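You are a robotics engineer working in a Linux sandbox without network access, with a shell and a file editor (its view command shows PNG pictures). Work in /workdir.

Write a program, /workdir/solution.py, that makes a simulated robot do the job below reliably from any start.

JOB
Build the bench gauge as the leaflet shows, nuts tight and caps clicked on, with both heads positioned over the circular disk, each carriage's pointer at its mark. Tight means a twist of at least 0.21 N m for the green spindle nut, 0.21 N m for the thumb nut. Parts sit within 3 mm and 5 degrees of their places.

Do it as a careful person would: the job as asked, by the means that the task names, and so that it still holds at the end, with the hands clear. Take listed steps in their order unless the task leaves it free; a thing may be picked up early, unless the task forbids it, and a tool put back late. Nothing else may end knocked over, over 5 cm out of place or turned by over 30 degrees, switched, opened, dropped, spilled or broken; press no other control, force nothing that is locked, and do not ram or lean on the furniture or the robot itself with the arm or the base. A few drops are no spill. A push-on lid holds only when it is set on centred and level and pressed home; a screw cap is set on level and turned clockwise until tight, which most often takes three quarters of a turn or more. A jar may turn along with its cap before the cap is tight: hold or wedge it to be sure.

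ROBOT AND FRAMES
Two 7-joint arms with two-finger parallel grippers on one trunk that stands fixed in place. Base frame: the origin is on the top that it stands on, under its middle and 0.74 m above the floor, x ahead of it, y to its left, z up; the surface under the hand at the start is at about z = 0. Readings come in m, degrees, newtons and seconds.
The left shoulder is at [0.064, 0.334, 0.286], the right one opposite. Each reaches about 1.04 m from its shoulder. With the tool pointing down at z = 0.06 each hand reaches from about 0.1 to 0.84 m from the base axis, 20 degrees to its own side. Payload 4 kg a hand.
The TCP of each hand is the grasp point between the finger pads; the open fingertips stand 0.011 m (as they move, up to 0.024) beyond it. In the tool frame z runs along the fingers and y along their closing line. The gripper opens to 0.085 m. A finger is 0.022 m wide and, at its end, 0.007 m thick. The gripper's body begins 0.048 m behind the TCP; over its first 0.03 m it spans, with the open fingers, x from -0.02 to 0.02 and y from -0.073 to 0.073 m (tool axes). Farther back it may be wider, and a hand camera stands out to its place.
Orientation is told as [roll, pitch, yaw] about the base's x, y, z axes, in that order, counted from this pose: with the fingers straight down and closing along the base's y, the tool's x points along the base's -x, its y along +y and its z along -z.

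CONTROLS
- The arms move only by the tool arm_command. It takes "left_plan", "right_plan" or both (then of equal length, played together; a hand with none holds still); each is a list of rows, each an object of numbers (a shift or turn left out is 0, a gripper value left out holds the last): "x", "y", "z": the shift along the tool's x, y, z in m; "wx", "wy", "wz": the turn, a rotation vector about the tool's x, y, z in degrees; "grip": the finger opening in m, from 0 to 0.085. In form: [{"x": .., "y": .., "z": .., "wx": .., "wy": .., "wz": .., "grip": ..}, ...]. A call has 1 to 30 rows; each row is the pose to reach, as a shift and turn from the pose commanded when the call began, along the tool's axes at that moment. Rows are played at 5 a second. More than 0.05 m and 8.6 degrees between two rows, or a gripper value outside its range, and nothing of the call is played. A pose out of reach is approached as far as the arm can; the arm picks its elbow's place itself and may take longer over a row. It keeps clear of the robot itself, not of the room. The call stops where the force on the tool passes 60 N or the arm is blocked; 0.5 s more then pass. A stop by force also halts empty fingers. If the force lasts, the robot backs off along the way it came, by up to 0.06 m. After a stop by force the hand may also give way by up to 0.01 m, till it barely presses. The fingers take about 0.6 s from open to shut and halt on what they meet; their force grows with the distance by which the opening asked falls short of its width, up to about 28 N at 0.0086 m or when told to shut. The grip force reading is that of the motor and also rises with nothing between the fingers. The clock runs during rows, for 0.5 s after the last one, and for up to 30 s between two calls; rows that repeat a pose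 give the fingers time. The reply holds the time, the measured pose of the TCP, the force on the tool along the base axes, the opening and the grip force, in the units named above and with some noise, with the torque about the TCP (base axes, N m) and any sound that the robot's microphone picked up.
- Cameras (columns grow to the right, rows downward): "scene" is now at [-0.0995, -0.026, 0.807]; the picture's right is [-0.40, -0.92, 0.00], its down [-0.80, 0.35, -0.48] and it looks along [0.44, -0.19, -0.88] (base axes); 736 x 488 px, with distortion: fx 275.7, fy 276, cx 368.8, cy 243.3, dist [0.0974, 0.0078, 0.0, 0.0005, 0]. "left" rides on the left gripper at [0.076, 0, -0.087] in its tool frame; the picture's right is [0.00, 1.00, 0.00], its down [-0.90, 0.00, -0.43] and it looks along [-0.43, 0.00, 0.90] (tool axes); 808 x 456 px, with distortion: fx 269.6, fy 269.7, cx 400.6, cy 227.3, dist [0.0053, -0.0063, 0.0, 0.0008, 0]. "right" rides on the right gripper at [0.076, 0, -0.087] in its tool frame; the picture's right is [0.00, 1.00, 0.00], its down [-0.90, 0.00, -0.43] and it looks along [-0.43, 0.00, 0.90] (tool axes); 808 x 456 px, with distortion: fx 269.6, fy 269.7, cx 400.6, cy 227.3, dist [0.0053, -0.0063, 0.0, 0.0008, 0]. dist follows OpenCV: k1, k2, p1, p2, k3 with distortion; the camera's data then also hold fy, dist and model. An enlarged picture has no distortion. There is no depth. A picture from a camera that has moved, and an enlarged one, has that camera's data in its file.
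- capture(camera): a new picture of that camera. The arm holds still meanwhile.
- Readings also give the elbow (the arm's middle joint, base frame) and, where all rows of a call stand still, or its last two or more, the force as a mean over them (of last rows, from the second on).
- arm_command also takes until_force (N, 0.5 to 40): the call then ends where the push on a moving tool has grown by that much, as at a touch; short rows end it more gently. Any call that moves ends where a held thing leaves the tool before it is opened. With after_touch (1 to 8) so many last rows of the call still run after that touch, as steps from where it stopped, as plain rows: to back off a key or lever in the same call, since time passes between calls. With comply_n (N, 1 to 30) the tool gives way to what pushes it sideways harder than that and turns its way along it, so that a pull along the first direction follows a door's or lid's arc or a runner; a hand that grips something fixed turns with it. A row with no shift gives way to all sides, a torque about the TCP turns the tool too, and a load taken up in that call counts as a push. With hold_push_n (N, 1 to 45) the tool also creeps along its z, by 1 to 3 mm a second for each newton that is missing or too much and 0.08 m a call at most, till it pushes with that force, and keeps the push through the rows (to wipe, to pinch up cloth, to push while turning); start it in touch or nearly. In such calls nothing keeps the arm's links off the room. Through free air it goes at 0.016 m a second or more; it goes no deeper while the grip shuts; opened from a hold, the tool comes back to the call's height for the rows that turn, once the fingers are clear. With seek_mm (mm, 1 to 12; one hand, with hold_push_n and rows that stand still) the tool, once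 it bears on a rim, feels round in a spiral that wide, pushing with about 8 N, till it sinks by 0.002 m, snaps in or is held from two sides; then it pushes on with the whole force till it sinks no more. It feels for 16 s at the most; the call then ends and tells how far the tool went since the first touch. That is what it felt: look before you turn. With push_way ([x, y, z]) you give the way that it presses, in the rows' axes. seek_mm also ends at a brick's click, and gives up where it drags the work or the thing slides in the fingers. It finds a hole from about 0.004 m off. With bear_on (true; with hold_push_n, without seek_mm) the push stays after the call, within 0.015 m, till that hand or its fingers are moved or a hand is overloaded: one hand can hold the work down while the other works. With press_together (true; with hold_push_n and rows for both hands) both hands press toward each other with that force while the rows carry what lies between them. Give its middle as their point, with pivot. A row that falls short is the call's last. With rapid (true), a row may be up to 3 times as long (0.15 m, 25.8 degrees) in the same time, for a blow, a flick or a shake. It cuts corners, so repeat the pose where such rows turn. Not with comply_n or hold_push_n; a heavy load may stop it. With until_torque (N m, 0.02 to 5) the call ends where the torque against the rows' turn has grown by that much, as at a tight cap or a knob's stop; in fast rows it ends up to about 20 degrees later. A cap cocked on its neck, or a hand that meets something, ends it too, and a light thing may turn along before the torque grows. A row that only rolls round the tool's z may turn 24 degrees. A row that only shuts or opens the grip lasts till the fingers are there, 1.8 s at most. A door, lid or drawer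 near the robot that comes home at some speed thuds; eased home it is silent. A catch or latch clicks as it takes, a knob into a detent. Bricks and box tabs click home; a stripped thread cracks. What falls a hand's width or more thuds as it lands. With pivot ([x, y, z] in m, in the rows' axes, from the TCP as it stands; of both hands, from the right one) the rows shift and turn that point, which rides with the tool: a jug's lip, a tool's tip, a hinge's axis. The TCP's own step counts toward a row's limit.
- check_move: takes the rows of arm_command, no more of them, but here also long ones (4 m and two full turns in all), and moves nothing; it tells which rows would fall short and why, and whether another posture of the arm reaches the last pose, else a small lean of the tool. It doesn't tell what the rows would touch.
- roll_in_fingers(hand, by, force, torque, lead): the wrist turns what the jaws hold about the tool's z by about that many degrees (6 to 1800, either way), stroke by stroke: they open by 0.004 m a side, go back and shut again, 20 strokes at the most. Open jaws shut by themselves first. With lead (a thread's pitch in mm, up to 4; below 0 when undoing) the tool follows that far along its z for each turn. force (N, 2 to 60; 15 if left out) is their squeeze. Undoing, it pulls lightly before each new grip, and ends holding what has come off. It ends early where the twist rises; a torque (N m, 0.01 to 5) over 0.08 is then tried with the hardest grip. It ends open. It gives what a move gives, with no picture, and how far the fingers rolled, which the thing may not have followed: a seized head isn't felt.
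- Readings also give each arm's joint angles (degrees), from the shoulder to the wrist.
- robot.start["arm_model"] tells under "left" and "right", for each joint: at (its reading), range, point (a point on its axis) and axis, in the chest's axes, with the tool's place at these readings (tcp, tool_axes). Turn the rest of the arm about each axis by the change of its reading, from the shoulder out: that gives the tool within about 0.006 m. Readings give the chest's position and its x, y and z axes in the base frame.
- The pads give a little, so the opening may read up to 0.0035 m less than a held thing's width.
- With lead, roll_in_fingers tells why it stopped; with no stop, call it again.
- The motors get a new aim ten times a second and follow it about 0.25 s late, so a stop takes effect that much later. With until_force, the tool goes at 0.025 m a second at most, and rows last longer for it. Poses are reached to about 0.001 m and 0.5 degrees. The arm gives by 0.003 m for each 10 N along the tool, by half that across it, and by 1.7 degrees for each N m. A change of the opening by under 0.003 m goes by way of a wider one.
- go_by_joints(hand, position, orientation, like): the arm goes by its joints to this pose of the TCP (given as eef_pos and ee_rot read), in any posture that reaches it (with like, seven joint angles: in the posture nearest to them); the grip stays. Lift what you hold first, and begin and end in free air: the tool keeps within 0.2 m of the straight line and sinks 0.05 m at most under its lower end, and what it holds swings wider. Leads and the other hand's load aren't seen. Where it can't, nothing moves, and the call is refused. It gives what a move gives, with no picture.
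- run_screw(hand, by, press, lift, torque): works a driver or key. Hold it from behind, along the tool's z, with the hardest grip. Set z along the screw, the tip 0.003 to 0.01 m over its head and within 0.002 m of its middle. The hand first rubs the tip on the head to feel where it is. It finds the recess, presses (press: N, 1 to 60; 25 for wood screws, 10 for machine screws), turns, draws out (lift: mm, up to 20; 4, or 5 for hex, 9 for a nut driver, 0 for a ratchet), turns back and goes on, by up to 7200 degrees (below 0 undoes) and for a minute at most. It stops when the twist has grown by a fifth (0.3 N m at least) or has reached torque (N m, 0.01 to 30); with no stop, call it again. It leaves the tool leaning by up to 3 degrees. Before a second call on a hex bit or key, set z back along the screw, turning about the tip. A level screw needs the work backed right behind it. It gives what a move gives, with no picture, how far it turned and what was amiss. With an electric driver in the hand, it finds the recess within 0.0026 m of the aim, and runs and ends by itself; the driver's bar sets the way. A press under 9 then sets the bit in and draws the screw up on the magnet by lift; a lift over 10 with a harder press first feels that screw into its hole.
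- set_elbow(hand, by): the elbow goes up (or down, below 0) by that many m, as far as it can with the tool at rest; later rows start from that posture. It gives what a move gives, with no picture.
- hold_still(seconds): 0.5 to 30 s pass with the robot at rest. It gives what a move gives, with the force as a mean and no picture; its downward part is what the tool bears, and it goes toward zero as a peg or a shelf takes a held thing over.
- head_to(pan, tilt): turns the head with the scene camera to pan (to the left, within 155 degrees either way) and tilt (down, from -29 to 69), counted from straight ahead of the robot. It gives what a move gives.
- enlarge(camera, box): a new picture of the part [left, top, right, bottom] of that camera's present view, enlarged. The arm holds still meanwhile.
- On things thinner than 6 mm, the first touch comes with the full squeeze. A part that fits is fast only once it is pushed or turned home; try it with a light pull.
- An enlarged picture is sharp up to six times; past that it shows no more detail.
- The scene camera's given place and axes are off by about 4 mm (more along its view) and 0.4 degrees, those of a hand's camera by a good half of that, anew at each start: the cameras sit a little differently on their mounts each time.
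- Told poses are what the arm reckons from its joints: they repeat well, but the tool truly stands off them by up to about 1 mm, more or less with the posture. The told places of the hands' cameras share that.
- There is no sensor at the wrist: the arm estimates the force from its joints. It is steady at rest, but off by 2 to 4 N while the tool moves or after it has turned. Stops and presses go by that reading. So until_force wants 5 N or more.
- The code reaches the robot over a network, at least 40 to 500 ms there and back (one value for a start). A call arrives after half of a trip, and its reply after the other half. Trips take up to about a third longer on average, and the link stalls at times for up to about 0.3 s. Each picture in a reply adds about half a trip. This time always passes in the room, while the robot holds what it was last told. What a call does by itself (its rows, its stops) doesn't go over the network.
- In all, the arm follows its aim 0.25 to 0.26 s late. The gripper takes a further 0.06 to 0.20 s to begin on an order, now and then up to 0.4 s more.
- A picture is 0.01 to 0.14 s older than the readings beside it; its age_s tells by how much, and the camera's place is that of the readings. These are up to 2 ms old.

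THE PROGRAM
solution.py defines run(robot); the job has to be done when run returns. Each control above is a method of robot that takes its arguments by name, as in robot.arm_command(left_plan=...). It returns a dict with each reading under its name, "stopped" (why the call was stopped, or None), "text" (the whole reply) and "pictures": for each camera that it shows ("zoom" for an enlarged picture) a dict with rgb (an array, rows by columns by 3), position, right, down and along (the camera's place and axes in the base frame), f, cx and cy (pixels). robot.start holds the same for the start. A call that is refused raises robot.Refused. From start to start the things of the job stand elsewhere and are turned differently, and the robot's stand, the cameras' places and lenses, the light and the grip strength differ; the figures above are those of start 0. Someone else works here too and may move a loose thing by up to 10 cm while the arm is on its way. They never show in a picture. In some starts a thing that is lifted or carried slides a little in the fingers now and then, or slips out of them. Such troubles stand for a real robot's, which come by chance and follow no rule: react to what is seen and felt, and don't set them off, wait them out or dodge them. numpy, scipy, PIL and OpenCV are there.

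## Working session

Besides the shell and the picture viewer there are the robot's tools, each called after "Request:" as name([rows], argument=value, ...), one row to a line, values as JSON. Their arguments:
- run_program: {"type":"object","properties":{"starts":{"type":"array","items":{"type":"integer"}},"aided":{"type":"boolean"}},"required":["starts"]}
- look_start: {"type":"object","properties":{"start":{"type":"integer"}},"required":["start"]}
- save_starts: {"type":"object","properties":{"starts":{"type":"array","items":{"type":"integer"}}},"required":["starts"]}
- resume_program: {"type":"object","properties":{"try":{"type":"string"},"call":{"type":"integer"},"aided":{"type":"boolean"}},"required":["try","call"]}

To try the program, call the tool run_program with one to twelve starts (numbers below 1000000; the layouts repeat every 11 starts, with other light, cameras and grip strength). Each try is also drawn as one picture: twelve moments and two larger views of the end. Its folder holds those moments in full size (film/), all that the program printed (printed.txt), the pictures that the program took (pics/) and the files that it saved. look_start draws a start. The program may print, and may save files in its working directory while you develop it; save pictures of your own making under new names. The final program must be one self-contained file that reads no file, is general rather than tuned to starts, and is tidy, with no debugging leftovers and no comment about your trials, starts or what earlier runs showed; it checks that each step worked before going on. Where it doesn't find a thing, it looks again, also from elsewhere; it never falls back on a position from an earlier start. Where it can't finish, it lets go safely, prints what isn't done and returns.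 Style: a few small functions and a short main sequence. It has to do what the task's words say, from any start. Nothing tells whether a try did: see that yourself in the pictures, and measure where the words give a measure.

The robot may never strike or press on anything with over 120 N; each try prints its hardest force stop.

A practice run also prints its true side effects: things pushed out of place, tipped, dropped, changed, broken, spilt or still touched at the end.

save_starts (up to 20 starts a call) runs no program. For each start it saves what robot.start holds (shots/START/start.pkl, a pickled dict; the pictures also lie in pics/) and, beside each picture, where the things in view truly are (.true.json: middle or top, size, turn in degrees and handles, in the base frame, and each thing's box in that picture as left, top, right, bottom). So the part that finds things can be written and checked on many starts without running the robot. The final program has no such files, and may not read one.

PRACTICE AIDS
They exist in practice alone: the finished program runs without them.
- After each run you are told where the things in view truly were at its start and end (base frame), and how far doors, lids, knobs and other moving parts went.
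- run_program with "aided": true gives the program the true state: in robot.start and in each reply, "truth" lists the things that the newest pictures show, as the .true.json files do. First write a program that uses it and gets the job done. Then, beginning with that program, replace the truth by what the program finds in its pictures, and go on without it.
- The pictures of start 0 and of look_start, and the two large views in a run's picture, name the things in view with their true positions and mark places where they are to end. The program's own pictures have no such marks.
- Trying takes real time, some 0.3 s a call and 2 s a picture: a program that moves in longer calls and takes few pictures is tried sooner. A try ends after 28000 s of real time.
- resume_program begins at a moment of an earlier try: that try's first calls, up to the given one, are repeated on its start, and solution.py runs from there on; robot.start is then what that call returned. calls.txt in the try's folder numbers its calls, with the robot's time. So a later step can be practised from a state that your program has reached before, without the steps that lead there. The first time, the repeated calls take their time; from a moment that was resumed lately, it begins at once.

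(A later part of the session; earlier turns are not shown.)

```bash
cd /workdir && cat dev/d_arm.py dev/e_ways.py dev/f_find.py
```

```text
# ---------------------------------------------------------------- arms

CAMERA = Pose(vec(0.076, 0, -0.087), np.array([[0, 1, 0], [-0.9026, 0, -0.4305], [-0.4305, 0, 0.9026]]).T)
PALM = [block(-20, 20, -74, 74, -95, -48)]
ROW_KEYS = ("x", "y", "z", "wx", "wy", "wz")
STRETCH = 0.255, 0.705                  # the least and the most from the shoulder to the wrist
REAR = -0.05                            # an elbow stays ahead of this x, clear of the wall behind the robot
WRIST = 0.31                            # from the TCP back to the wrist's middle


def tool(yaw, lean=0.0):
    """Tool axes: yaw about the vertical; lean tips the hand's back away from its camera."""
    return turn(UP, yaw) @ turn(Y, lean) @ DOWN


def tip_reach(opening):
    """How far the fingertips stand beyond the TCP at an opening."""
    return 0.0572 * np.sqrt(1 - ((opening / 2 - 0.005) / 0.0572) ** 2) - 0.0322


def finger_solids(opening):
    gap, tip = opening / 2 / MM, tip_reach(opening) / MM
    return [block(-half, half, side * (gap + inner), side * (gap + outer), back, front) for side in (-1, 1)
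            for half, inner, outer, back, front in ((11, 0, 7, tip - 7, tip), (11, 0, 14, tip - 38, tip - 7),
                                                    (14, 5, 32, -48, tip - 38))]


def finger_edges():
    """The straight edges of the open fingers that the camera sees, in the tool frame."""
    gap, back = 42.6, tip_reach(OPEN) / MM - 37.5
    return np.vstack([line((x0, side * (gap + y0), back), (x1, side * (gap + y1), back + run)) for side in (-1, 1)
                      for x0, y0, x1, y1, run in ((11, 0, 11, 0, 31), (11, 1.5, 11, 1.5, 31), (11, 6.6, 11, 6.6, 31),
                                                  (-11, 0, -11, 0, 31), (11, 0, -11, 0, 0), (11, 1.5, 11, 6.6, 0))])


@lru_cache(maxsize=None)
def hand_points(opening):
    """Points on the fingers, and points on the rest of the hand, in the tool frame."""
    knee, knuckle = 35 + 460 * opening, 62 + 140 * opening
    body = [block(-20, 20, -knee, knee, -60, -48), block(-20, 20, -knuckle, knuckle, -95, -60), drum(40, -135, -80),
            drum(46, -350, -135), block(40, 100, -16, 16, -114, -78), block(0, 80, -46, 46, -158, -137),
            block(-54, 0, -25, 25, -118, -80)]
    return (np.vstack([s.skin(13 * MM) for s in finger_solids(opening)]),
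            np.vstack([s.skin(24 * MM if s.round else 20 * MM) for s in body]))


class Chain:
    """The joints of one arm, to tell postures beforehand."""

    def __init__(self, model, chest):
        self.at, self.limits = np.array(model["at"]), np.array(model["range"]).T
        self.points, self.directions = np.array(model["point"]) + chest, np.array(model["axis"])
        self.tool = Pose(np.array(model["tcp"]) + chest, np.array(model["tool_axes"]).T)
        self.shoulder = self.points[1]

    def forward(self, angles):
        """The tool's pose, and each joint's place and direction."""
        spins = Rotation.from_rotvec(self.directions * np.radians(angles - self.at)[:, None]).as_matrix()
        link, places, directions = Pose(np.zeros(3)), [], []
        for point, direction, spin in zip(self.points, self.directions, spins):
            places.append(link.of(point))
            directions.append(link.axes @ direction)
            link = link @ Pose(point - spin @ point, spin)
        return link @ self.tool, np.array(places), np.array(directions)

    def stretch(self, pose):
        return length(pose.backed(WRIST).at - self.shoulder)

    def approach(self, angles, pose, free):
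        """One least step of some joints toward a pose; with the error and the elbow's x before that step."""
        now, places, directions = self.forward(angles)
        error = np.r_[pose.at - now.at, 0.2 * Rotation.from_matrix(pose.axes @ now.axes.T).as_rotvec()]
        jacobian = np.c_[np.cross(directions, now.at - places), 0.2 * directions].T * free
        step = np.degrees(jacobian.T @ np.linalg.solve(jacobian @ jacobian.T + 1e-5 * np.eye(6), error))
        return angles + step * min(1, 40 / (np.abs(step).max() + 1e-9)), length(error), places[3, 0]

    def posture(self, pose, margin=5.0):
        """Joint angles for a pose with the elbow up, or None if a joint comes near its end or the elbow near the wall."""
        if not STRETCH[0] < self.stretch(pose) < STRETCH[1]:
            return None
        angles = vec(self.directions[0, 2] * bearing(pose.backed(WRIST).at - self.shoulder), 25, 0, 95, 0, 60, 0)
        for _ in range(25):
            angles, error, elbow = self.approach(angles, pose, vec(1, 1, 0, 1, 1, 1, 1))
            if error < 0.5 * MM:
                angles = wrap(angles)
                inside = np.all((angles > self.limits[0] + margin) & (angles < self.limits[1] - margin))
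                return angles if inside and abs(angles[4]) < 100 and elbow > REAR else None
        return None


class Arm:
    """One arm with its gripper and camera; keeps the newest readings."""

    def __init__(self, robot, side):
        self.robot, self.side, self.reply = robot, side, robot.start
        self.lens = robot.start["pictures"][side]
        self.chain = Chain(robot.start["arm_model"][side], np.array(robot.start["chest position"]))
        self.fix, self.bias = np.zeros(6), np.zeros(3)
        self.aim = self.pose                    # the commanded pose, which rows count from
        self.parked, self.heard = False, []

    def call(self, control, **arguments):
        try:
            reply = getattr(self.robot, control)(**arguments)
        except self.robot.Refused as refusal:
            raise Mishap(f"{control} was refused for the {self.side} arm: {refusal}")
        if self.side + "_eef_pos" in reply:
            self.reply = reply
        self.heard += [line for line in reply["text"].splitlines() if line.startswith("heard")]
        return reply

    def reading(self, name):
        return np.array(self.reply[f"{self.side}_{name}"], float)

    @property
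    def pose(self):
        return Pose(self.reading("eef_pos") - self.bias,
                    Rotation.from_euler("xyz", self.reading("ee_rot"), degrees=True).as_matrix() @ DOWN)

    @property
    def width(self):
        return float(self.reading("grip_width"))

    def play(self, rows, **options):
        return self.call("arm_command", **{self.side + "_plan": rows}, **options)

    def row(self, pose):
        shift, spin = self.aim.inverse().of(pose.at), swing_between(self.aim.axes, pose.axes)
        return dict(zip(ROW_KEYS, map(float, (*shift, *spin))))

    def reaim(self, goal=None):
        """Pull the reckoned aim toward the readings: a little after a free move to a goal, else all the way."""
        now = self.pose
        if goal is not None and length(self.reading("wrist_force")) > 10:
            self.aim = goal
        elif goal is None or length(now.at - goal.at) > 3 * MM:
            self.aim = now
        else:
            self.aim = Pose(goal.at + 0.35 * (now.at - goal.at), goal.axes @ turn(swing_between(goal.axes, now.axes), 0.35))

    def follow(self, poses, step=0.045, swing=8.0, grip=None, **options):
        """Go through the poses; returns why the arm stopped short, or None."""
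        dense = between([self.aim, *poses], step, swing)
        while dense:
            count = next((k for k, pose in enumerate(dense[:30]) if length(swing_between(self.aim.axes, pose.axes)) > 62), 30)
            part, dense = dense[:count], dense[count:]
            rows = [self.row(pose) if grip is None else dict(self.row(pose), grip=float(grip)) for pose in part]
            reply = self.play(rows, **options)
            if "on the row's line" in reply["text"]:
                self.aim = min(between([self.aim, *part], 0.3 * MM, 1.0), key=lambda pose: length(pose.at - self.pose.at))
            elif reply["stopped"]:
                self.reaim()
            elif "out of reach" in reply["text"] and length(self.pose.at - part[-1].at) > 3 * MM:
                self.reaim()
                return "the pose is out of its reach"
            else:
                self.reaim(part[-1])
            if reply["stopped"]:
                return reply["stopped"]
        return None

    def go(self, poses, **options):
        why = self.follow(poses, **options)
        if why:
            raise Mishap(f"the {self.side} arm stopped: {why}")

    def hurry(self, poses, grip=None):
        self.go([*poses, poses[-1]], step=0.09, swing=16.0, rapid=True, grip=grip)

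    def settle(self, pose):
        """Take out what is left of the pose error."""
        for _ in range(4):
            if apart(self.pose.at, pose.at) < 0.45 * MM:
                break
            self.go([pose])

    def jump(self, pose):
        """Go by the joints, into the posture with the elbow up."""
        angles = Rotation.from_matrix(pose.axes @ DOWN).as_euler("xyz", degrees=True)
        self.call("go_by_joints", hand=self.side, position=(pose.at + self.bias).tolist(),
                  orientation=angles.tolist(), like=self.chain.posture(pose, 0).tolist())
        self.reaim(pose)
        if length(self.pose.at - pose.at) > 10 * MM:
            self.reaim()
            raise Mishap(f"the {self.side} arm did not arrive")

    def spares_wall(self, poses, rear=REAR - 0.04):
        """Whether the elbow, which swings as the tool twists, stays off the wall on the way through the poses."""
        angles, elbows = self.reading("joint angles"), []
        for pose in between([self.aim, *poses, poses[-1]], 0.01, 3.0):
            angles, _, elbow = self.chain.approach(angles, pose, np.ones(7))
            elbows.append(elbow)
        return min(elbows) > min(rear, elbows[0] - 0.005)

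    def reaches(self, poses):
        """Whether the arm can go through these poses from here, by the robot's own account too."""
        rows = [self.row(pose) for pose in poses]
        return self.spares_wall(poses) and "fall short" not in self.call("check_move", **{self.side + "_plan": rows})["text"]

    def grip(self, opening):
        self.play([{"grip": float(np.clip(opening, 0, OPEN))}])
        return self.width

    def look(self, point, span):
        """An enlarged picture, about span high, around a point; the camera is placed by the tool's own reading."""
        self.call("hold_still", seconds=0.5)
        local = (self.pose @ CAMERA).inverse().of(point)
        frame = np.array(self.lens["rgb"].shape[1::-1])
        half = np.clip(span / 2 * self.lens["f"] / local[2], frame[1] / 12, frame[1] / 2) * frame / frame[1]
        middle = np.clip(local[:2] / local[2] * self.lens["f"] + (self.lens["cx"], self.lens["cy"]), half, frame - half)
        box = [int(v) for v in (*(middle - half), *(middle + half))]
        picture = self.call("enlarge", camera=self.side, box=box)["pictures"]["zoom"]
        axes = View(picture).axes @ CAMERA.axes.T
        picture = dict(picture, position=self.reading("eef_pos") + axes @ CAMERA.at)
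        return View(picture, self.fix, self.bias, placed(finger_solids(min(self.width, OPEN)) + PALM, self.pose))


# ---------------------------------------------------------------- ways through the room

HIGH = 0.30                             # the TCP is clear of everything on the bench from here up


def gaps(pose, opening, room):
    """The room left round each point of the hand, less the margin that it needs."""
    fingers, body = hand_points(round(opening, 3))
    distances = room.distance(pose.of(np.vstack([fingers, body])))
    return distances - np.r_[np.full(len(fingers), 1 * MM), np.full(len(body), 3 * MM)]


def passable(arm, poses, opening, room, margin=0.0, load=None):
    """Whether the arm can run through the poses in one posture, with hand and load clear of the room."""
    dense = [poses[0], *between(poses, 0.012, 10.0)]
    if any(not STRETCH[0] < arm.chain.stretch(pose) < STRETCH[1] for pose in dense):
        return False
    if load is not None:
        left = room.distance(np.array([pose.of(load) for pose in [poses[0], *between(poses, 0.008, 10.0)]])).min(1)
        if left.min() < min(margin + 5 * MM, max(left[0] - 0.5 * MM, margin)):
            return False
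    spare, last = 0.0, dense[0]
    for pose in dense:
        spare -= length(pose.at - last.at) + 0.2 * np.abs(pose.axes - last.axes).sum()
        if spare <= 0:
            spare = gaps(pose, opening, room).min() - margin
        if spare < 0:
            return False
        last = pose
    postures = [arm.chain.posture(pose) for pose in dense[::4] + dense[-1:]]
    return all(angles is not None for angles in postures) and np.abs(np.diff(postures, axis=0)).max() < 90


def strain(arm, pose, angles):
    """A cost for postures near the ends of the arm's reach or of the wrist's roll."""
    return 300 * max(abs(arm.chain.stretch(pose) - 0.47) - 0.15, 0) + 0.12 * max(abs(angles[6]) - 90, 0)


def overhead(arm, pose):
    """A pose high above the given one, moved in or out as far as the arm's reach asks."""
    high = Pose(at_height(pose.at, max(pose.at[2], HIGH)), pose.axes)
    wrist = high.backed(WRIST).at - arm.chain.shoulder
    level = at_height(wrist, 0)
    wanted = np.sqrt(max(np.clip(length(wrist), 0.28, 0.68) ** 2 - wrist[2] ** 2, 0.01))
    options = [high + ((wanted + more) * unit(level) - level) for more in (0, 0.03, 0.06, 0.09, 0.12, 0.16)]
    return next((option for option in options if arm.chain.posture(option) is not None), options[0])


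def exits(pose):
    """First legs away from a pose, the plainest first: back along the fingers, then perhaps aside."""
    aside = [reach * heading(angle) for reach in (0.025, 0.05) for angle in range(0, 360, 45)]
    return ([[pose, pose.backed(back)] for back in (0, 0.04, 0.08, 0.14)]
            + [[pose, pose.backed(back), pose.backed(back) + shift] for back in (0.007, 0.022, 0.05) for shift in aside])


def righted(pose, share):
    """The pose with a share of its lean taken out."""
    axis = np.cross(pose.axes[:, 2], -UP)
    return Pose(pose.at, turn(axis / (length(axis) + 1e-9), share * (180 - pose.tilt)) @ pose.axes)


def ascents(arm, pose, opening, room, shares=(0,)):
    """Clear ways from a pose up to the travelling height, on which the hand loses one of these shares of its lean."""
    for legs, share in product(exits(pose), shares):
        way = legs + [overhead(arm, righted(legs[-1], share))]
        if passable(arm, way[-2:], opening, room, 3 * MM * (len(legs) > 2)) and passable(arm, legs, opening, room):
            yield way


def ascent(arm, pose, opening, room):
    return next(ascents(arm, pose, opening, room), None)


def sweep(start, goal, twist, bulge):
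    """Poses from start to goal that twist about the vertical by so much, on a line bent sideways by bulge."""
    tilt = Rotation.from_matrix(turn(UP, -twist) @ goal.axes @ start.axes.T).as_rotvec(degrees=True)
    across = np.cross(UP, heading(bearing(goal.at - start.at)))
    return [Pose(start.at + s * (goal.at - start.at) + 4 * s * (1 - s) * bulge * across,
                 turn(UP, s * twist) @ turn(tilt, s) @ start.axes) for s in np.linspace(0, 1, 9)]


def carry_way(arm, start, goal, kind, grasp, room, skip=0):
    """A low, clear way for a held thing: out of what it sits in, up, across and down to the goal; or None."""
    opening, load, sitting = kind.width, grasp.inverse().of(kind.skin), start @ grasp.inverse()
    draws = [start + draw * (sitting.axes[:, 2] if sitting.tilt < 10 else UP) for draw in np.arange(0.005, 0.1, 0.005)]
    lifted = next((pose for pose in draws if room.distance(pose.of(load)).min() > -1 * MM), draws[0])
    _, _, z, w = Rotation.from_matrix(goal.axes @ start.axes.T).as_quat()
    twist = 2 * np.degrees(np.arctan2(z, w))
    first, last = arm.chain.posture(start, 0), arm.chain.posture(goal, 0)
    by_joints = 0 if first is None or last is None else arm.chain.directions[0, 2] * (last - first)[[0, 6]].sum()
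    twist = by_joints + wrap(twist - by_joints)
    leaves = [legs for legs in exits(lifted)[skip:] if passable(arm, legs, opening, room, -2 * MM, load)]
    for rise in np.arange(0.01, 0.28, 0.02):
        level = max(lifted.at[2], goal.at[2] - 0.01) + rise
        top = Pose(at_height(goal.at, level), goal.axes)
        if not passable(arm, [top, goal], opening, room, -2 * MM):
            return None
        ways = (legs + [Pose(at_height(legs[-1].at, level), start.axes)] for legs in leaves if legs[-1].at[2] <= level)
        for way in islice((way for way in ways if passable(arm, way[-2:], opening, room, -2 * MM, load)), 3):
            for bulge in (0, 0.07, -0.07, 0.15, -0.15):
                across = sweep(way[-1], top, twist, bulge)
                if passable(arm, across[1:], opening, room, 7 * MM, load) and passable(arm, across[:2], opening, room, 0, load):
                    return way + across[1:] + [goal]
    return None


def viewpoints(arm, point, back, room, unlike, side):
    """Ways down to poses from which the camera sees a point, best from that side; unlike lists eyes to differ from."""
    options = []
    for yaw, lean in product(range(0, 360, 30), (0, 15, -15, 30, -30, 45, -45)):
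        pose = Pose(point, tool(yaw, lean)).backed(back)
        eye = pose.of(CAMERA.at)
        angles = arm.chain.posture(pose)
        if angles is not None and all(angle_between(eye - point, other - point) > 28 for other in unlike):
            travel = np.abs(angles - arm.reading("joint angles")).max()
            options.append((angle_between(eye - point, side) + 0.4 * abs(lean) + 0.05 * travel + strain(arm, pose, angles), pose))
    for _, pose in sorted(options, key=lambda option: option[0]):
        eye = pose.of(CAMERA.at)
        near = point + 0.012 * np.array([X, -X, Y, -Y]) + 0.03 * unit(eye - point)
        if not room.hides(near, eye).any() and passable(arm, [pose], OPEN, room, 10 * MM):
            way = ascent(arm, pose, OPEN, room)
            if way:
                yield way[::-1]


# ---------------------------------------------------------------- finding things in pictures

SURE = 0.40                             # the least score of a thing that is really there
SLIDES = np.array([[MM, 0, 0, 0, 0, 0], [0, MM, 0, 0, 0, 0]])
RISE = np.array([[0, 0, MM, 0, 0, 0]])
SPIN = np.array([[0, 0, 0, 0, 0, 1.5]])


def in_sight(rows, kind, pose, view, room):
    """Those rows of a thing's outline that the view shows, and their share of all that face the camera."""
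    points = pose.of(rows[:, :3])
    facing = ~Room(placed(kind.solids, pose)).hides(points, view.origin)
    free = facing & view.shows(points) & ~(room + view.hand).hides(points, view.origin)
    return rows[free], free.sum() / max(facing.sum(), 1)


def outline_in(view, kind, pose, room):
    return in_sight(kind.outline(pose.inverse().of(view.origin)), kind, pose, view, room)


def paint_in(view, kind, pose, room):
    """Whether a thing has its colour, at each point of its paint that the view shows at more than a glance."""
    points = pose.of(in_sight(kind.paint, kind, pose, view, room)[0][:, :3])
    nearer = points + 5 * MM * unit(view.origin - pose.of(kind.middle))
    return view.sample(view.mask(kind.colour), points[Room(placed(kind.solids, pose)).distance(nearer) > 1 * MM])


def fit(kind, pose, views, room, moves):
    """The thing near a pose that suits the views best, scored by its edges, its colour and how much is seen."""
    for blurs in ((4.0, 2.0), (1.2,)):
        sights = [(view, *outline_in(view, kind, pose, room)) for view in views]
        sights = [sight for sight in sights if sight[2] > 0.2]
        if not sights:
            return Thing(kind, pose, 0.0)
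        seeing, outlines, shares = zip(*sights)
        scale = np.mean([view.grain(pose.at) for view in seeing]) / MM
        pose, score = refine(seeing, outlines, pose, moves * scale, pose.of(kind.middle), blurs)
    paint = np.concatenate([paint_in(view, kind, pose, room) for view in seeing])
    coloured = paint.mean() if len(paint) else 0.5
    return Thing(kind, pose, kind.gain * score * min(1, 0.3 + coloured) * min(1, max(shares) / 0.55))


def right_way_up(thing, views, room):
    """The thing as it is or end for end, whichever puts its foot where the views show the edge that only a foot has."""
    kind = thing.kind
    if kind.sole is None:
        return thing

    def evidence(pose):
        soles = [(view, in_sight(kind.sole, kind, pose, view, room)[0]) for view in views
                 if angle_between(pose.at - view.origin, pose.axes[:, 2]) < 70]
        return sum(max(agreement(view, moved(sole * size, pose), 1.2) for size in (0.85, 0.93, 1, 1.05)) - 0.22
                   for view, sole in soles if len(sole) > 8)

    turned = fit(kind, thing.pose @ Pose(kind.height * UP, turn(Y, 180)), views, room, SLIDES)
    return turned if evidence(turned.pose) > evidence(thing.pose) else thing


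def standing(kind):
    """The poses in which a thing may stand on a level surface at the origin."""
    return [Pose(np.zeros(3)).spun(yaw) for yaw in np.arange(0, kind.period or 1, 4)]


def tipped(kind):
    """The poses in which it may lie there."""
    return [Pose(foot * UP, turn(UP, yaw) @ turn(Y, tilt)) for tilt, foot in kind.rests_on
            for yaw in range(0, 1 if tilt == 180 else 360, 10)]


def level_moves(kind, pose):
    return np.vstack([SLIDES, SPIN]) if kind.period or pose.lying else SLIDES


def best(things):
    return max(things, key=lambda thing: thing.score)


def match(kind, poses, view, room, half, tries=1):
    """The best fit among some poses of a thing, each free to slide by half."""
    outlines = [moved(outline_in(view, kind, pose, room)[0], pose) for pose in poses]
    usable = [k for k, outline in enumerate(outlines) if len(outline) > max(0.5 * max(map(len, outlines)), 15)]
    if not usable:
        return Thing(kind, poses[0], 0.0)
    found = search(view, [outlines[k] for k in usable], poses[usable[0]].of(kind.middle), half, tries)
    starts = [poses[usable[k]] + shift for k, shift in found]
    return best(fit(kind, pose, [view], room, level_moves(kind, pose)) for pose in starts)


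def match_at(kind, attitudes, pixel, ground, view, room, tries=1):
    """The best fit of a thing that rests at the height of ground with its middle seen near a pixel."""
    poses = [pose + (view.on_level(pixel, ground + pose.of(kind.middle)[2]) - pose.of(kind.middle)) for pose in attitudes]
    return match(kind, poses, view, room, 6 * MM + 0.5 * min(kind.radius, 0.025), tries)


def grounds(view, pixel, room):
    """The heights of the level surfaces on which something seen at a pixel may rest."""
    end = view.on_level(pixel, -0.01)
    hit = view.origin + room.reach(view.origin[None], end[None])[0] * (end - view.origin)
    return [0.0, hit[2]] if hit[2] > 5 * MM and room.distance(hit + 3 * MM * UP) > 2 * MM else [0.0]


def on_bench(point):
    return bool(np.all((point[:2] > BENCH[0]) & (point[:2] < BENCH[1])))


def leads(kind, view, centre, half, ground=0.0):
    """Pixels at which a kind of thing may be: patches of its colour, or else places with the edges of its top."""
    if kind.colour in HUES:
        area = np.prod(np.ptp(kind.paint[:, :2], axis=0)) / view.grain(centre) ** 2
        pixels = [pixel for pixel, size in view.blobs(kind.colour) if 0.03 * area < size < 9 * area]
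    else:
        rows = kind.outline(UP)
        top = rows[np.abs(rows[:, 2] - kind.middle[2]) < 0.1 * MM]
        poses = [pose + at_height(centre, ground) for pose in standing(kind)]
        middle = poses[0].of(kind.middle)
        pixels = [view.pixel(middle + shift)
                  for _, shift in search(view, [moved(top, pose) for pose in poses], middle, half, kind.count + 2)]
    return [pixel for pixel in pixels if on_bench(view.on_level(pixel, ground + kind.middle[2]))]


def sightings(kind, view, room, centre, half):
    """All things of a kind that a view seems to show."""
    found = []
    for pixel in leads(kind, view, centre, half):
        for ground in grounds(view, pixel, room):
            found.append(match_at(kind, standing(kind), pixel, ground, view, room))
            if kind.rests_on and found[-1].score < 0.6:
                found.append(match_at(kind, tipped(kind), pixel, ground, view, room))
    return [thing for thing in found if thing.score > SURE + 0.08 * (thing.pose.tilt > 30)]


def overlap(a, b):
    """Whether two sightings claim the same place; a head may hang in the rack."""
    if RACK in (a.kind, b.kind) and {a.kind, b.kind} & set(HEADS):
        return False
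    return any(Room(one.solids).distance(other.pose.of(other.kind.skin * 0.8 + 0.2 * other.kind.middle)).min() < -1 * MM
               for one, other in ((a, b), (b, a))) or length(a.middle - b.middle) < 8 * MM
```

```bash
cd /workdir && cat dev/g_cell.py dev/dbg.py
```

```text
# ---------------------------------------------------------------- the work cell

SURVEY = {"right": [(0.42, -0.30), (0.40, -0.60), (0.17, -0.60), (0.11, -0.38), (0.08, -0.17)],
          "left": [(0.42, 0.06), (0.17, 0.10)]}


class Cell:
    """The two arms and all that is known about the bench."""

    def __init__(self, robot):
        self.arms = {side: Arm(robot, side) for side in ("right", "left")}
        self.gauge = None
        self.things = []
        self.grips = []                     # the grips that were tried for the part at hand
        self.last_seen = {}                 # for each kind, where one of it went missing

    def room(self, without=()):
        """All solids, less those of some things."""
        stand = placed(STAND + FLANGE.solids, self.gauge) if self.gauge else []
        return Room(SURROUNDINGS + stand + [s for thing in self.things if thing not in without for s in thing.solids])

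    def bare(self):
        """The solids of the bench and of the gauge as far as it is built."""
        return self.room([thing for thing in self.things if not thing.fitted])

    def all(self, kind):
        return [thing for thing in self.things if thing.kind is kind]

    def rise(self, arm):
        """Bring the hand to the travelling height; where no way is clear, feel the way up while righting it."""
        if arm.pose.at[2] > HIGH - 0.03:
            return
        steep = arm.aim.tilt < 155
        for way in islice(ascents(arm, arm.aim, arm.width, self.room(), (0, 0.5, 1) if steep else (0,)), 6):
            if not steep or arm.reaches(way[1:]):
                arm.follow([*way[1:], way[-1]], step=0.09, swing=16.0, rapid=True)
                break
        for share in (0.3, 0.6, 1):
            if arm.pose.at[2] < HIGH - 0.03:
                clear = righted(arm.aim.backed(0.02), share / 2) + 0.03 * UP
                arm.follow([clear, overhead(arm, righted(clear, share))], step=0.01, swing=4.0, until_force=15)
        if arm.pose.at[2] < HIGH - 0.03:
            raise Mishap(f"the {arm.side} arm cannot rise")

    def leap(self, arm, pose):
        """Rise and go by the joints; where the robot finds no way, by way of a place ahead of the shoulder."""
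        self.rise(arm)
        try:
            arm.jump(pose)
        except Mishap:
            arm.go([Pose(at_height(arm.chain.shoulder, 0.4) + 0.36 * unit(at_height(arm.aim.at - arm.chain.shoulder, 0)),
                         arm.aim.axes)])
            arm.jump(pose)

    def park(self, arm):
        if not arm.parked:
            outward = 50 * np.sign(arm.chain.shoulder[1])
            self.leap(arm, Pose(at_height(arm.chain.shoulder, 0.38) + 0.36 * heading(outward), tool(outward + 180)))
            arm.parked = True

    def travel(self, arm, way, opening):
        """Bring an empty hand down a way that begins at the travelling height."""
        for other in self.arms.values():
            if other is not arm:
                self.park(other)
        arm.parked = False
        goal, room = way[-1], self.room()
        near = length(goal.at - arm.aim.at) < 0.35 and length(swing_between(arm.aim.axes, goal.axes)) < 65
        near = near and abs(arm.reading("joint angles")[2]) < 20 and arm.spares_wall([goal], REAR + 0.05)
        if near and passable(arm, [arm.aim, goal], OPEN, room, 12 * MM):
            return arm.hurry([goal], opening)
        self.leap(arm, way[0])
        if not arm.reaches(way[1:]):
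            raise Mishap(f"the {arm.side} arm cannot come down there")
        arm.hurry(way[1:], opening)

    def view(self, point, back, span, arms=None, unlike=(), side=UP):
        """A picture of a point, from back above it, by the first of the arms that finds a place to see it from."""
        for arm in arms or sorted(self.arms.values(), key=lambda a: apart(a.chain.shoulder, point) + 0.25 * a.parked):
            ways = viewpoints(arm, point, back, self.bare(), unlike, side)
            for way in islice((way for way in ways if passable(arm, way, OPEN, self.room())), 3):
                try:
                    self.travel(arm, way, OPEN)
                    return arm.look(point, span)
                except Mishap as mishap:
                    print(mishap)
        return None

    def admit(self, found):
        """Take the best sightings as things, as far as any of their kinds are missing."""
        for thing in sorted(found, key=lambda t: -t.score):
            if len(self.all(thing.kind)) < thing.kind.count and not any(overlap(thing, known) for known in self.things):
                self.things.append(thing)

    def lose(self, thing, place):
        self.things.remove(thing)
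        self.last_seen[thing.kind] = place

    def missing(self, kinds):
        return [kind for kind in kinds if len(self.all(kind)) < kind.count]


def find_gauge(cell):
    """Place the gauge roughly by its two carriages."""
    found = []
    for point in (vec(0.27, -0.22, 0), vec(0.3, -0.5, 0), vec(0.3, 0.05, 0), vec(0.36, -0.25, 0), vec(0.18, -0.2, 0)):
        view = cell.view(point, 0.38, 0.45, [cell.arms["right"]])
        for kind in CARRIAGES.values() if view else ():
            found += sightings(kind, view, cell.bare(), point, 0.3)
        if {thing.kind for thing in found} == set(CARRIAGES.values()):
            cell.admit(found)
            blue, red = (cell.all(CARRIAGES[colour])[0] for colour in ("blue", "red"))
            blue.fitted = red.fitted = True
            rail = Pose((blue.pose.at + red.pose.at) / 2).spun(bearing(blue.pose.at - red.pose.at) - 90)
            cell.gauge = Pose(rail.of(-RAIL * X), rail.axes)
            return
    raise Failed("the gauge was not found")


def calibration_ways(arm, flange, room):
    """Poses all round the spindle, near and far, leaning toward the arm as far as its reach asks."""
    toward = bearing(flange - arm.chain.shoulder)
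    for yaw, back in ((90, 0.26), (90, 0.15), (180, 0.15), (180, 0.26), (270, 0.26), (270, 0.15)):
        for tip in (0, -10, 10, -20, 20, -30):
            pose = Pose(flange, turn(heading(toward + 90), tip) @ tool(toward + yaw)).backed(back)
            way = passable(arm, [pose], OPEN, room, 10 * MM) and ascent(arm, pose, OPEN, room)
            if way:
                yield way[::-1]
                break


def finger_sights(arm):
    """Corners of the open fingers, with the pixels at which the camera sees them."""
    edges = finger_edges()
    view = arm.look(arm.pose.of(edges[:, :3].mean(0)), 0.085)
    hand = Pose(view.origin, view.axes) @ CAMERA.inverse()
    guesses = (hand @ Pose(vec(*shift) * MM) for shift in product(range(-6, 7), range(-6, 7), range(-9, 10, 2)))
    guess = max(guesses, key=lambda pose: agreement(view, moved(edges, pose), 4.0))
    seen, score = refine([view], [edges], guess, np.diag([0.15 * MM] * 3 + [0.25] * 3), guess.of(edges[:, :3].mean(0)),
                         (2.6, 1.2, 1.2))
    corners = np.array(list(product(*zip(edges[:, :3].min(0), edges[:, :3].max(0)))))
    log('fingers', round(score, 2), hand.inverse().of(seen.at) / MM, swing_between(hand.axes, seen.axes))
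    return [(view, view.pixel(seen.of(corner)), hand.of(corner)) for corner in corners] if score > 0.6 else []


def calibrate(cell, arm):
    """Find the error of a camera's mount, and where its arm reckons the spindle, from the flange and the fingers."""
    flanges, fingers, pose, half = [], [], cell.gauge, 0.05
    room = Room(SURROUNDINGS + placed(STAND[2:], cell.gauge))
    for way in calibration_ways(arm, cell.gauge.of(FLANGE.middle), cell.room()):
        cell.travel(arm, way, OPEN)
        fingers = fingers or finger_sights(arm)
        view = arm.look(pose.of(FLANGE.middle), 0.07 + 2 * half)
        near = match(FLANGE, [pose], view, room, half)
        flange = fit(FLANGE, near.pose, [view], room + placed(STAND[:2], near.pose), np.vstack([SLIDES, 3 * RISE]))
        log('flange', show(flange))
        if flange.score > SURE:
            flanges.append((view, view.pixel(flange.middle)))
            pose, half = Pose(at_height(near.pose.at, 0), pose.axes), 0.012

    def misfit(x):
        sights = [(*sight, 0.2 * MM) for sight in fingers] + [(*sight, x[6:], 0.3 * MM) for sight in flanges]
        seen = [(View(view.picture, x[:6]).pixel(point) - pixel) * view.grain(point) / doubt
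                for view, pixel, point, doubt in sights]
        return np.r_[np.ravel(seen), x[:3] / (2.5 * MM), x[3:6] / 0.0045, (x[8] - FLANGE.height) / (0.7 * MM)]

    if len(flanges) < 4:
        raise Failed(f"the {arm.side} camera did not see the spindle often enough")
    result = least_squares(misfit, np.r_[np.zeros(6), pose.of(FLANGE.middle)], x_scale=MM, loss="soft_l1")
    arm.fix = result.x[:6]
    return at_height(result.x[6:], 0)


def survey(cell, side, eyes):
    """Look over one arm's part of the bench, from other places than before; returns what is seen."""
    found = []
    for place in SURVEY[side]:
        point = vec(*place, 0)
        view = cell.view(point, 0.32, 0.36, [cell.arms[side]], eyes.setdefault(place, []))
        if view:
            eyes[place].append(view.origin)
            for kind in cell.missing((*LOOSE, RACK)):
                found += sightings(kind, view, cell.room(cell.all(kind)), point, 0.27)
    return found


def take_stock(cell):
    """Find the gauge, calibrate both cameras on it, and find the parts."""
    find_gauge(cell)
    right, left = cell.arms["right"], cell.arms["left"]
    cell.gauge = Pose(calibrate(cell, right), cell.gauge.axes)
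    eyes = {}
    found = survey(cell, "right", eyes)
    left.bias = calibrate(cell, left) - cell.gauge.at
    left.aim = left.aim + -left.bias
    cell.admit(found + survey(cell, "left", eyes))
    for side in ("left", "right") * 2:
        if cell.missing(LOOSE):
            cell.admit(survey(cell, side, eyes))


def look_again(cell):
    """Forget the small loose parts and look over the whole bench for them."""
    cell.things = [thing for thing in cell.things if thing.fitted or thing.kind in (RACK, *HEADS)]
    eyes = {}
    for _ in range(2):
        if cell.missing(LOOSE):
            cell.admit(survey(cell, "right", eyes) + survey(cell, "left", eyes))


def hunt(cell, kind):
    """Look for a missing thing: round the place where it was last, and then all over the bench."""
    if kind in cell.last_seen:
        above = at_height(cell.last_seen[kind], 0.5)
        place = above - cell.room().reach(above[None], above[None] - 0.6 * UP)[0] * 0.6 * UP
        eyes = []
        while len(eyes) < 3 and cell.missing([kind]):
            view = cell.view(place, 0.26, 0.28, unlike=eyes)
            if view is None:
                break
            eyes.append(view.origin)
            cell.admit(sightings(kind, view, cell.room(cell.all(kind)), place, 0.2))
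    eyes = {}
    for side in ("right", "left") * 2:
        if cell.missing([kind]):
            cell.admit(survey(cell, side, eyes))
    if all(thing.fitted for thing in cell.all(kind)):
        look_again(cell)
    if all(thing.fitted for thing in cell.all(kind)):
        raise Failed(f"the {kind.name} was not found")


def two_views(cell, thing, views):
    """Pictures of a thing from two sides; of a small one that lies, from its two ends."""
    kind, views = thing.kind, list(views)
    middle = thing.pose.of(kind.height / 2 * UP)
    ends = thing.pose.axes[:, 2] * (kind.sole is not None and thing.pose.lying)
    for side in (UP + ends, UP - ends)[len(views):]:
        view = cell.view(middle, 0.13 + kind.height / 2, 0.05 + max(kind.height, 2 * kind.radius),
                         unlike=[v.origin for v in views] or [middle + UP], side=side)
        views += [view] if view else []
    if not views:
        raise Mishap(f"there is no place to see the {kind.name} from")
    return views


def located(thing, views, room):
    """A thing's whole pose, with its height and tilt, from pictures of it."""
    kind = thing.kind

    def free_fit(start):
        tilts = np.c_[np.zeros((2, 3)), start.pose.axes.T[:2] * 0.08 / max(kind.height, 2 * kind.radius)]
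        return fit(kind, start.pose, views, room, np.vstack([SLIDES, RISE, tilts, SPIN][:3 + bool(kind.period)]))

    starts = [match(kind, [thing.pose + z * UP], views[0], room, 0.012) for z in (0, 0.006, 0.012, -0.006)]
    if kind.sole is not None and thing.pose.tilt > 30:
        groups = [standing(kind)] + [tipped(kind)[k:k + 4] for k in range(0, 37, 4)]
        others = [match_at(kind, group, view.pixel(thing.middle), thing.lowest, view, room, 2) for group in groups for view in views]
        starts += sorted(others, key=lambda other: -other.score)[:4]
    found = right_way_up(best(map(free_fit, starts)), views, room)
    if found.pose.tilt < 4 and found.pose.at[2] < 4 * MM:
        upright = Pose(at_height(found.middle, 0)).spun(bearing(found.pose.axes[:, 0]))
        return fit(kind, upright, views, room, level_moves(kind, upright))
    return found


def measure(cell, thing, views=()):
    """A thing as seen from two sides; from two more if it lies another way than was thought."""
    room = cell.room([thing])
    found = located(thing, two_views(cell, thing, views), room)
    if found.pose.lying and abs(found.pose.axes[:, 2] @ thing.pose.axes[:, 2]) < 0.8:
        return located(found, two_views(cell, found, ()), room)
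    return found


import pickle, time, traceback
np.set_printoptions(precision=4, suppress=True, linewidth=200)
N=[0]; T0=time.time()
_look=Arm.look
def look(self,point,span):
    v=_look(self,point,span); N[0]+=1
    pickle.dump((v.picture,self.fix,self.bias,[(s.pose.at,s.pose.axes,s.half,s.round) for s in v.hand],point,(self.pose.at,self.pose.axes),self.reply.get('truth')),open(f'v{N[0]:03d}.pkl','wb'))
    return v
Arm.look=look
LOG=open('log.txt','w')
def log(*a): print(*a,file=LOG,flush=True)
_call=Arm.call
NC=[0]
def call(self,control,**a):
    NC[0]+=1
    try: r=_call(self,control,**a)
    except Exception as e:
        log(NC[0],self.side,control,'REFUSED',e); raise
    s=self.side
    if control=='hold_still' and a['seconds']==0.5: pass
    elif control=='enlarge': log(NC[0],s[0],'look',N[0]+1)
    elif control=='check_move': log(NC[0],s[0],'check',r['text'][:200])
    else:
        extra=[l for l in r['text'].split('\n') if not l.startswith(('t:','left_','right_','chest','head pan')) and 'joints allow' not in l and not l.startswith(('hardest','stops so'))]
        log(NC[0],s[0],control[:5],{k:v for k,v in a.items() if k in('until_force','hold_push_n','seek_mm','by')} or '','t',r['t'],np.round(self.pose.at*1000,1),r[s+'_ee_rot'],'F',r[s+'_wrist_force'],'w',r[s+'_grip_width'],'j3',r[s+'_joint angles'][2],'j7',r[s+'_joint angles'][6],'ex',r[s+'_elbow'][0],'tz',r[s+'_ft_torque'][2],[l.replace('; the commanded pose is now the measured one','').replace(' changed by as much as was asked; the commanded pose now lies on the row\'s line, as far along as the tool got','') for l in extra] or '')
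    return r
Arm.call=call
_print=print
def print(*a,**k):
    _print(*a,**k)
    if 'file' not in k: log('##',*a)
def show(t): return f'{t.kind.name} {np.round(t.pose.at*1000,1)} yaw {bearing(t.pose.axes[:,0]):.1f} tilt {t.pose.tilt:.1f} s {t.score:.2f}'
_ls=least_squares
def least_squares(f,x,**k):
    r=_ls(f,x,**k); log('calib',r.x*1000,np.round(r.fun[:-7],1)); return r
```

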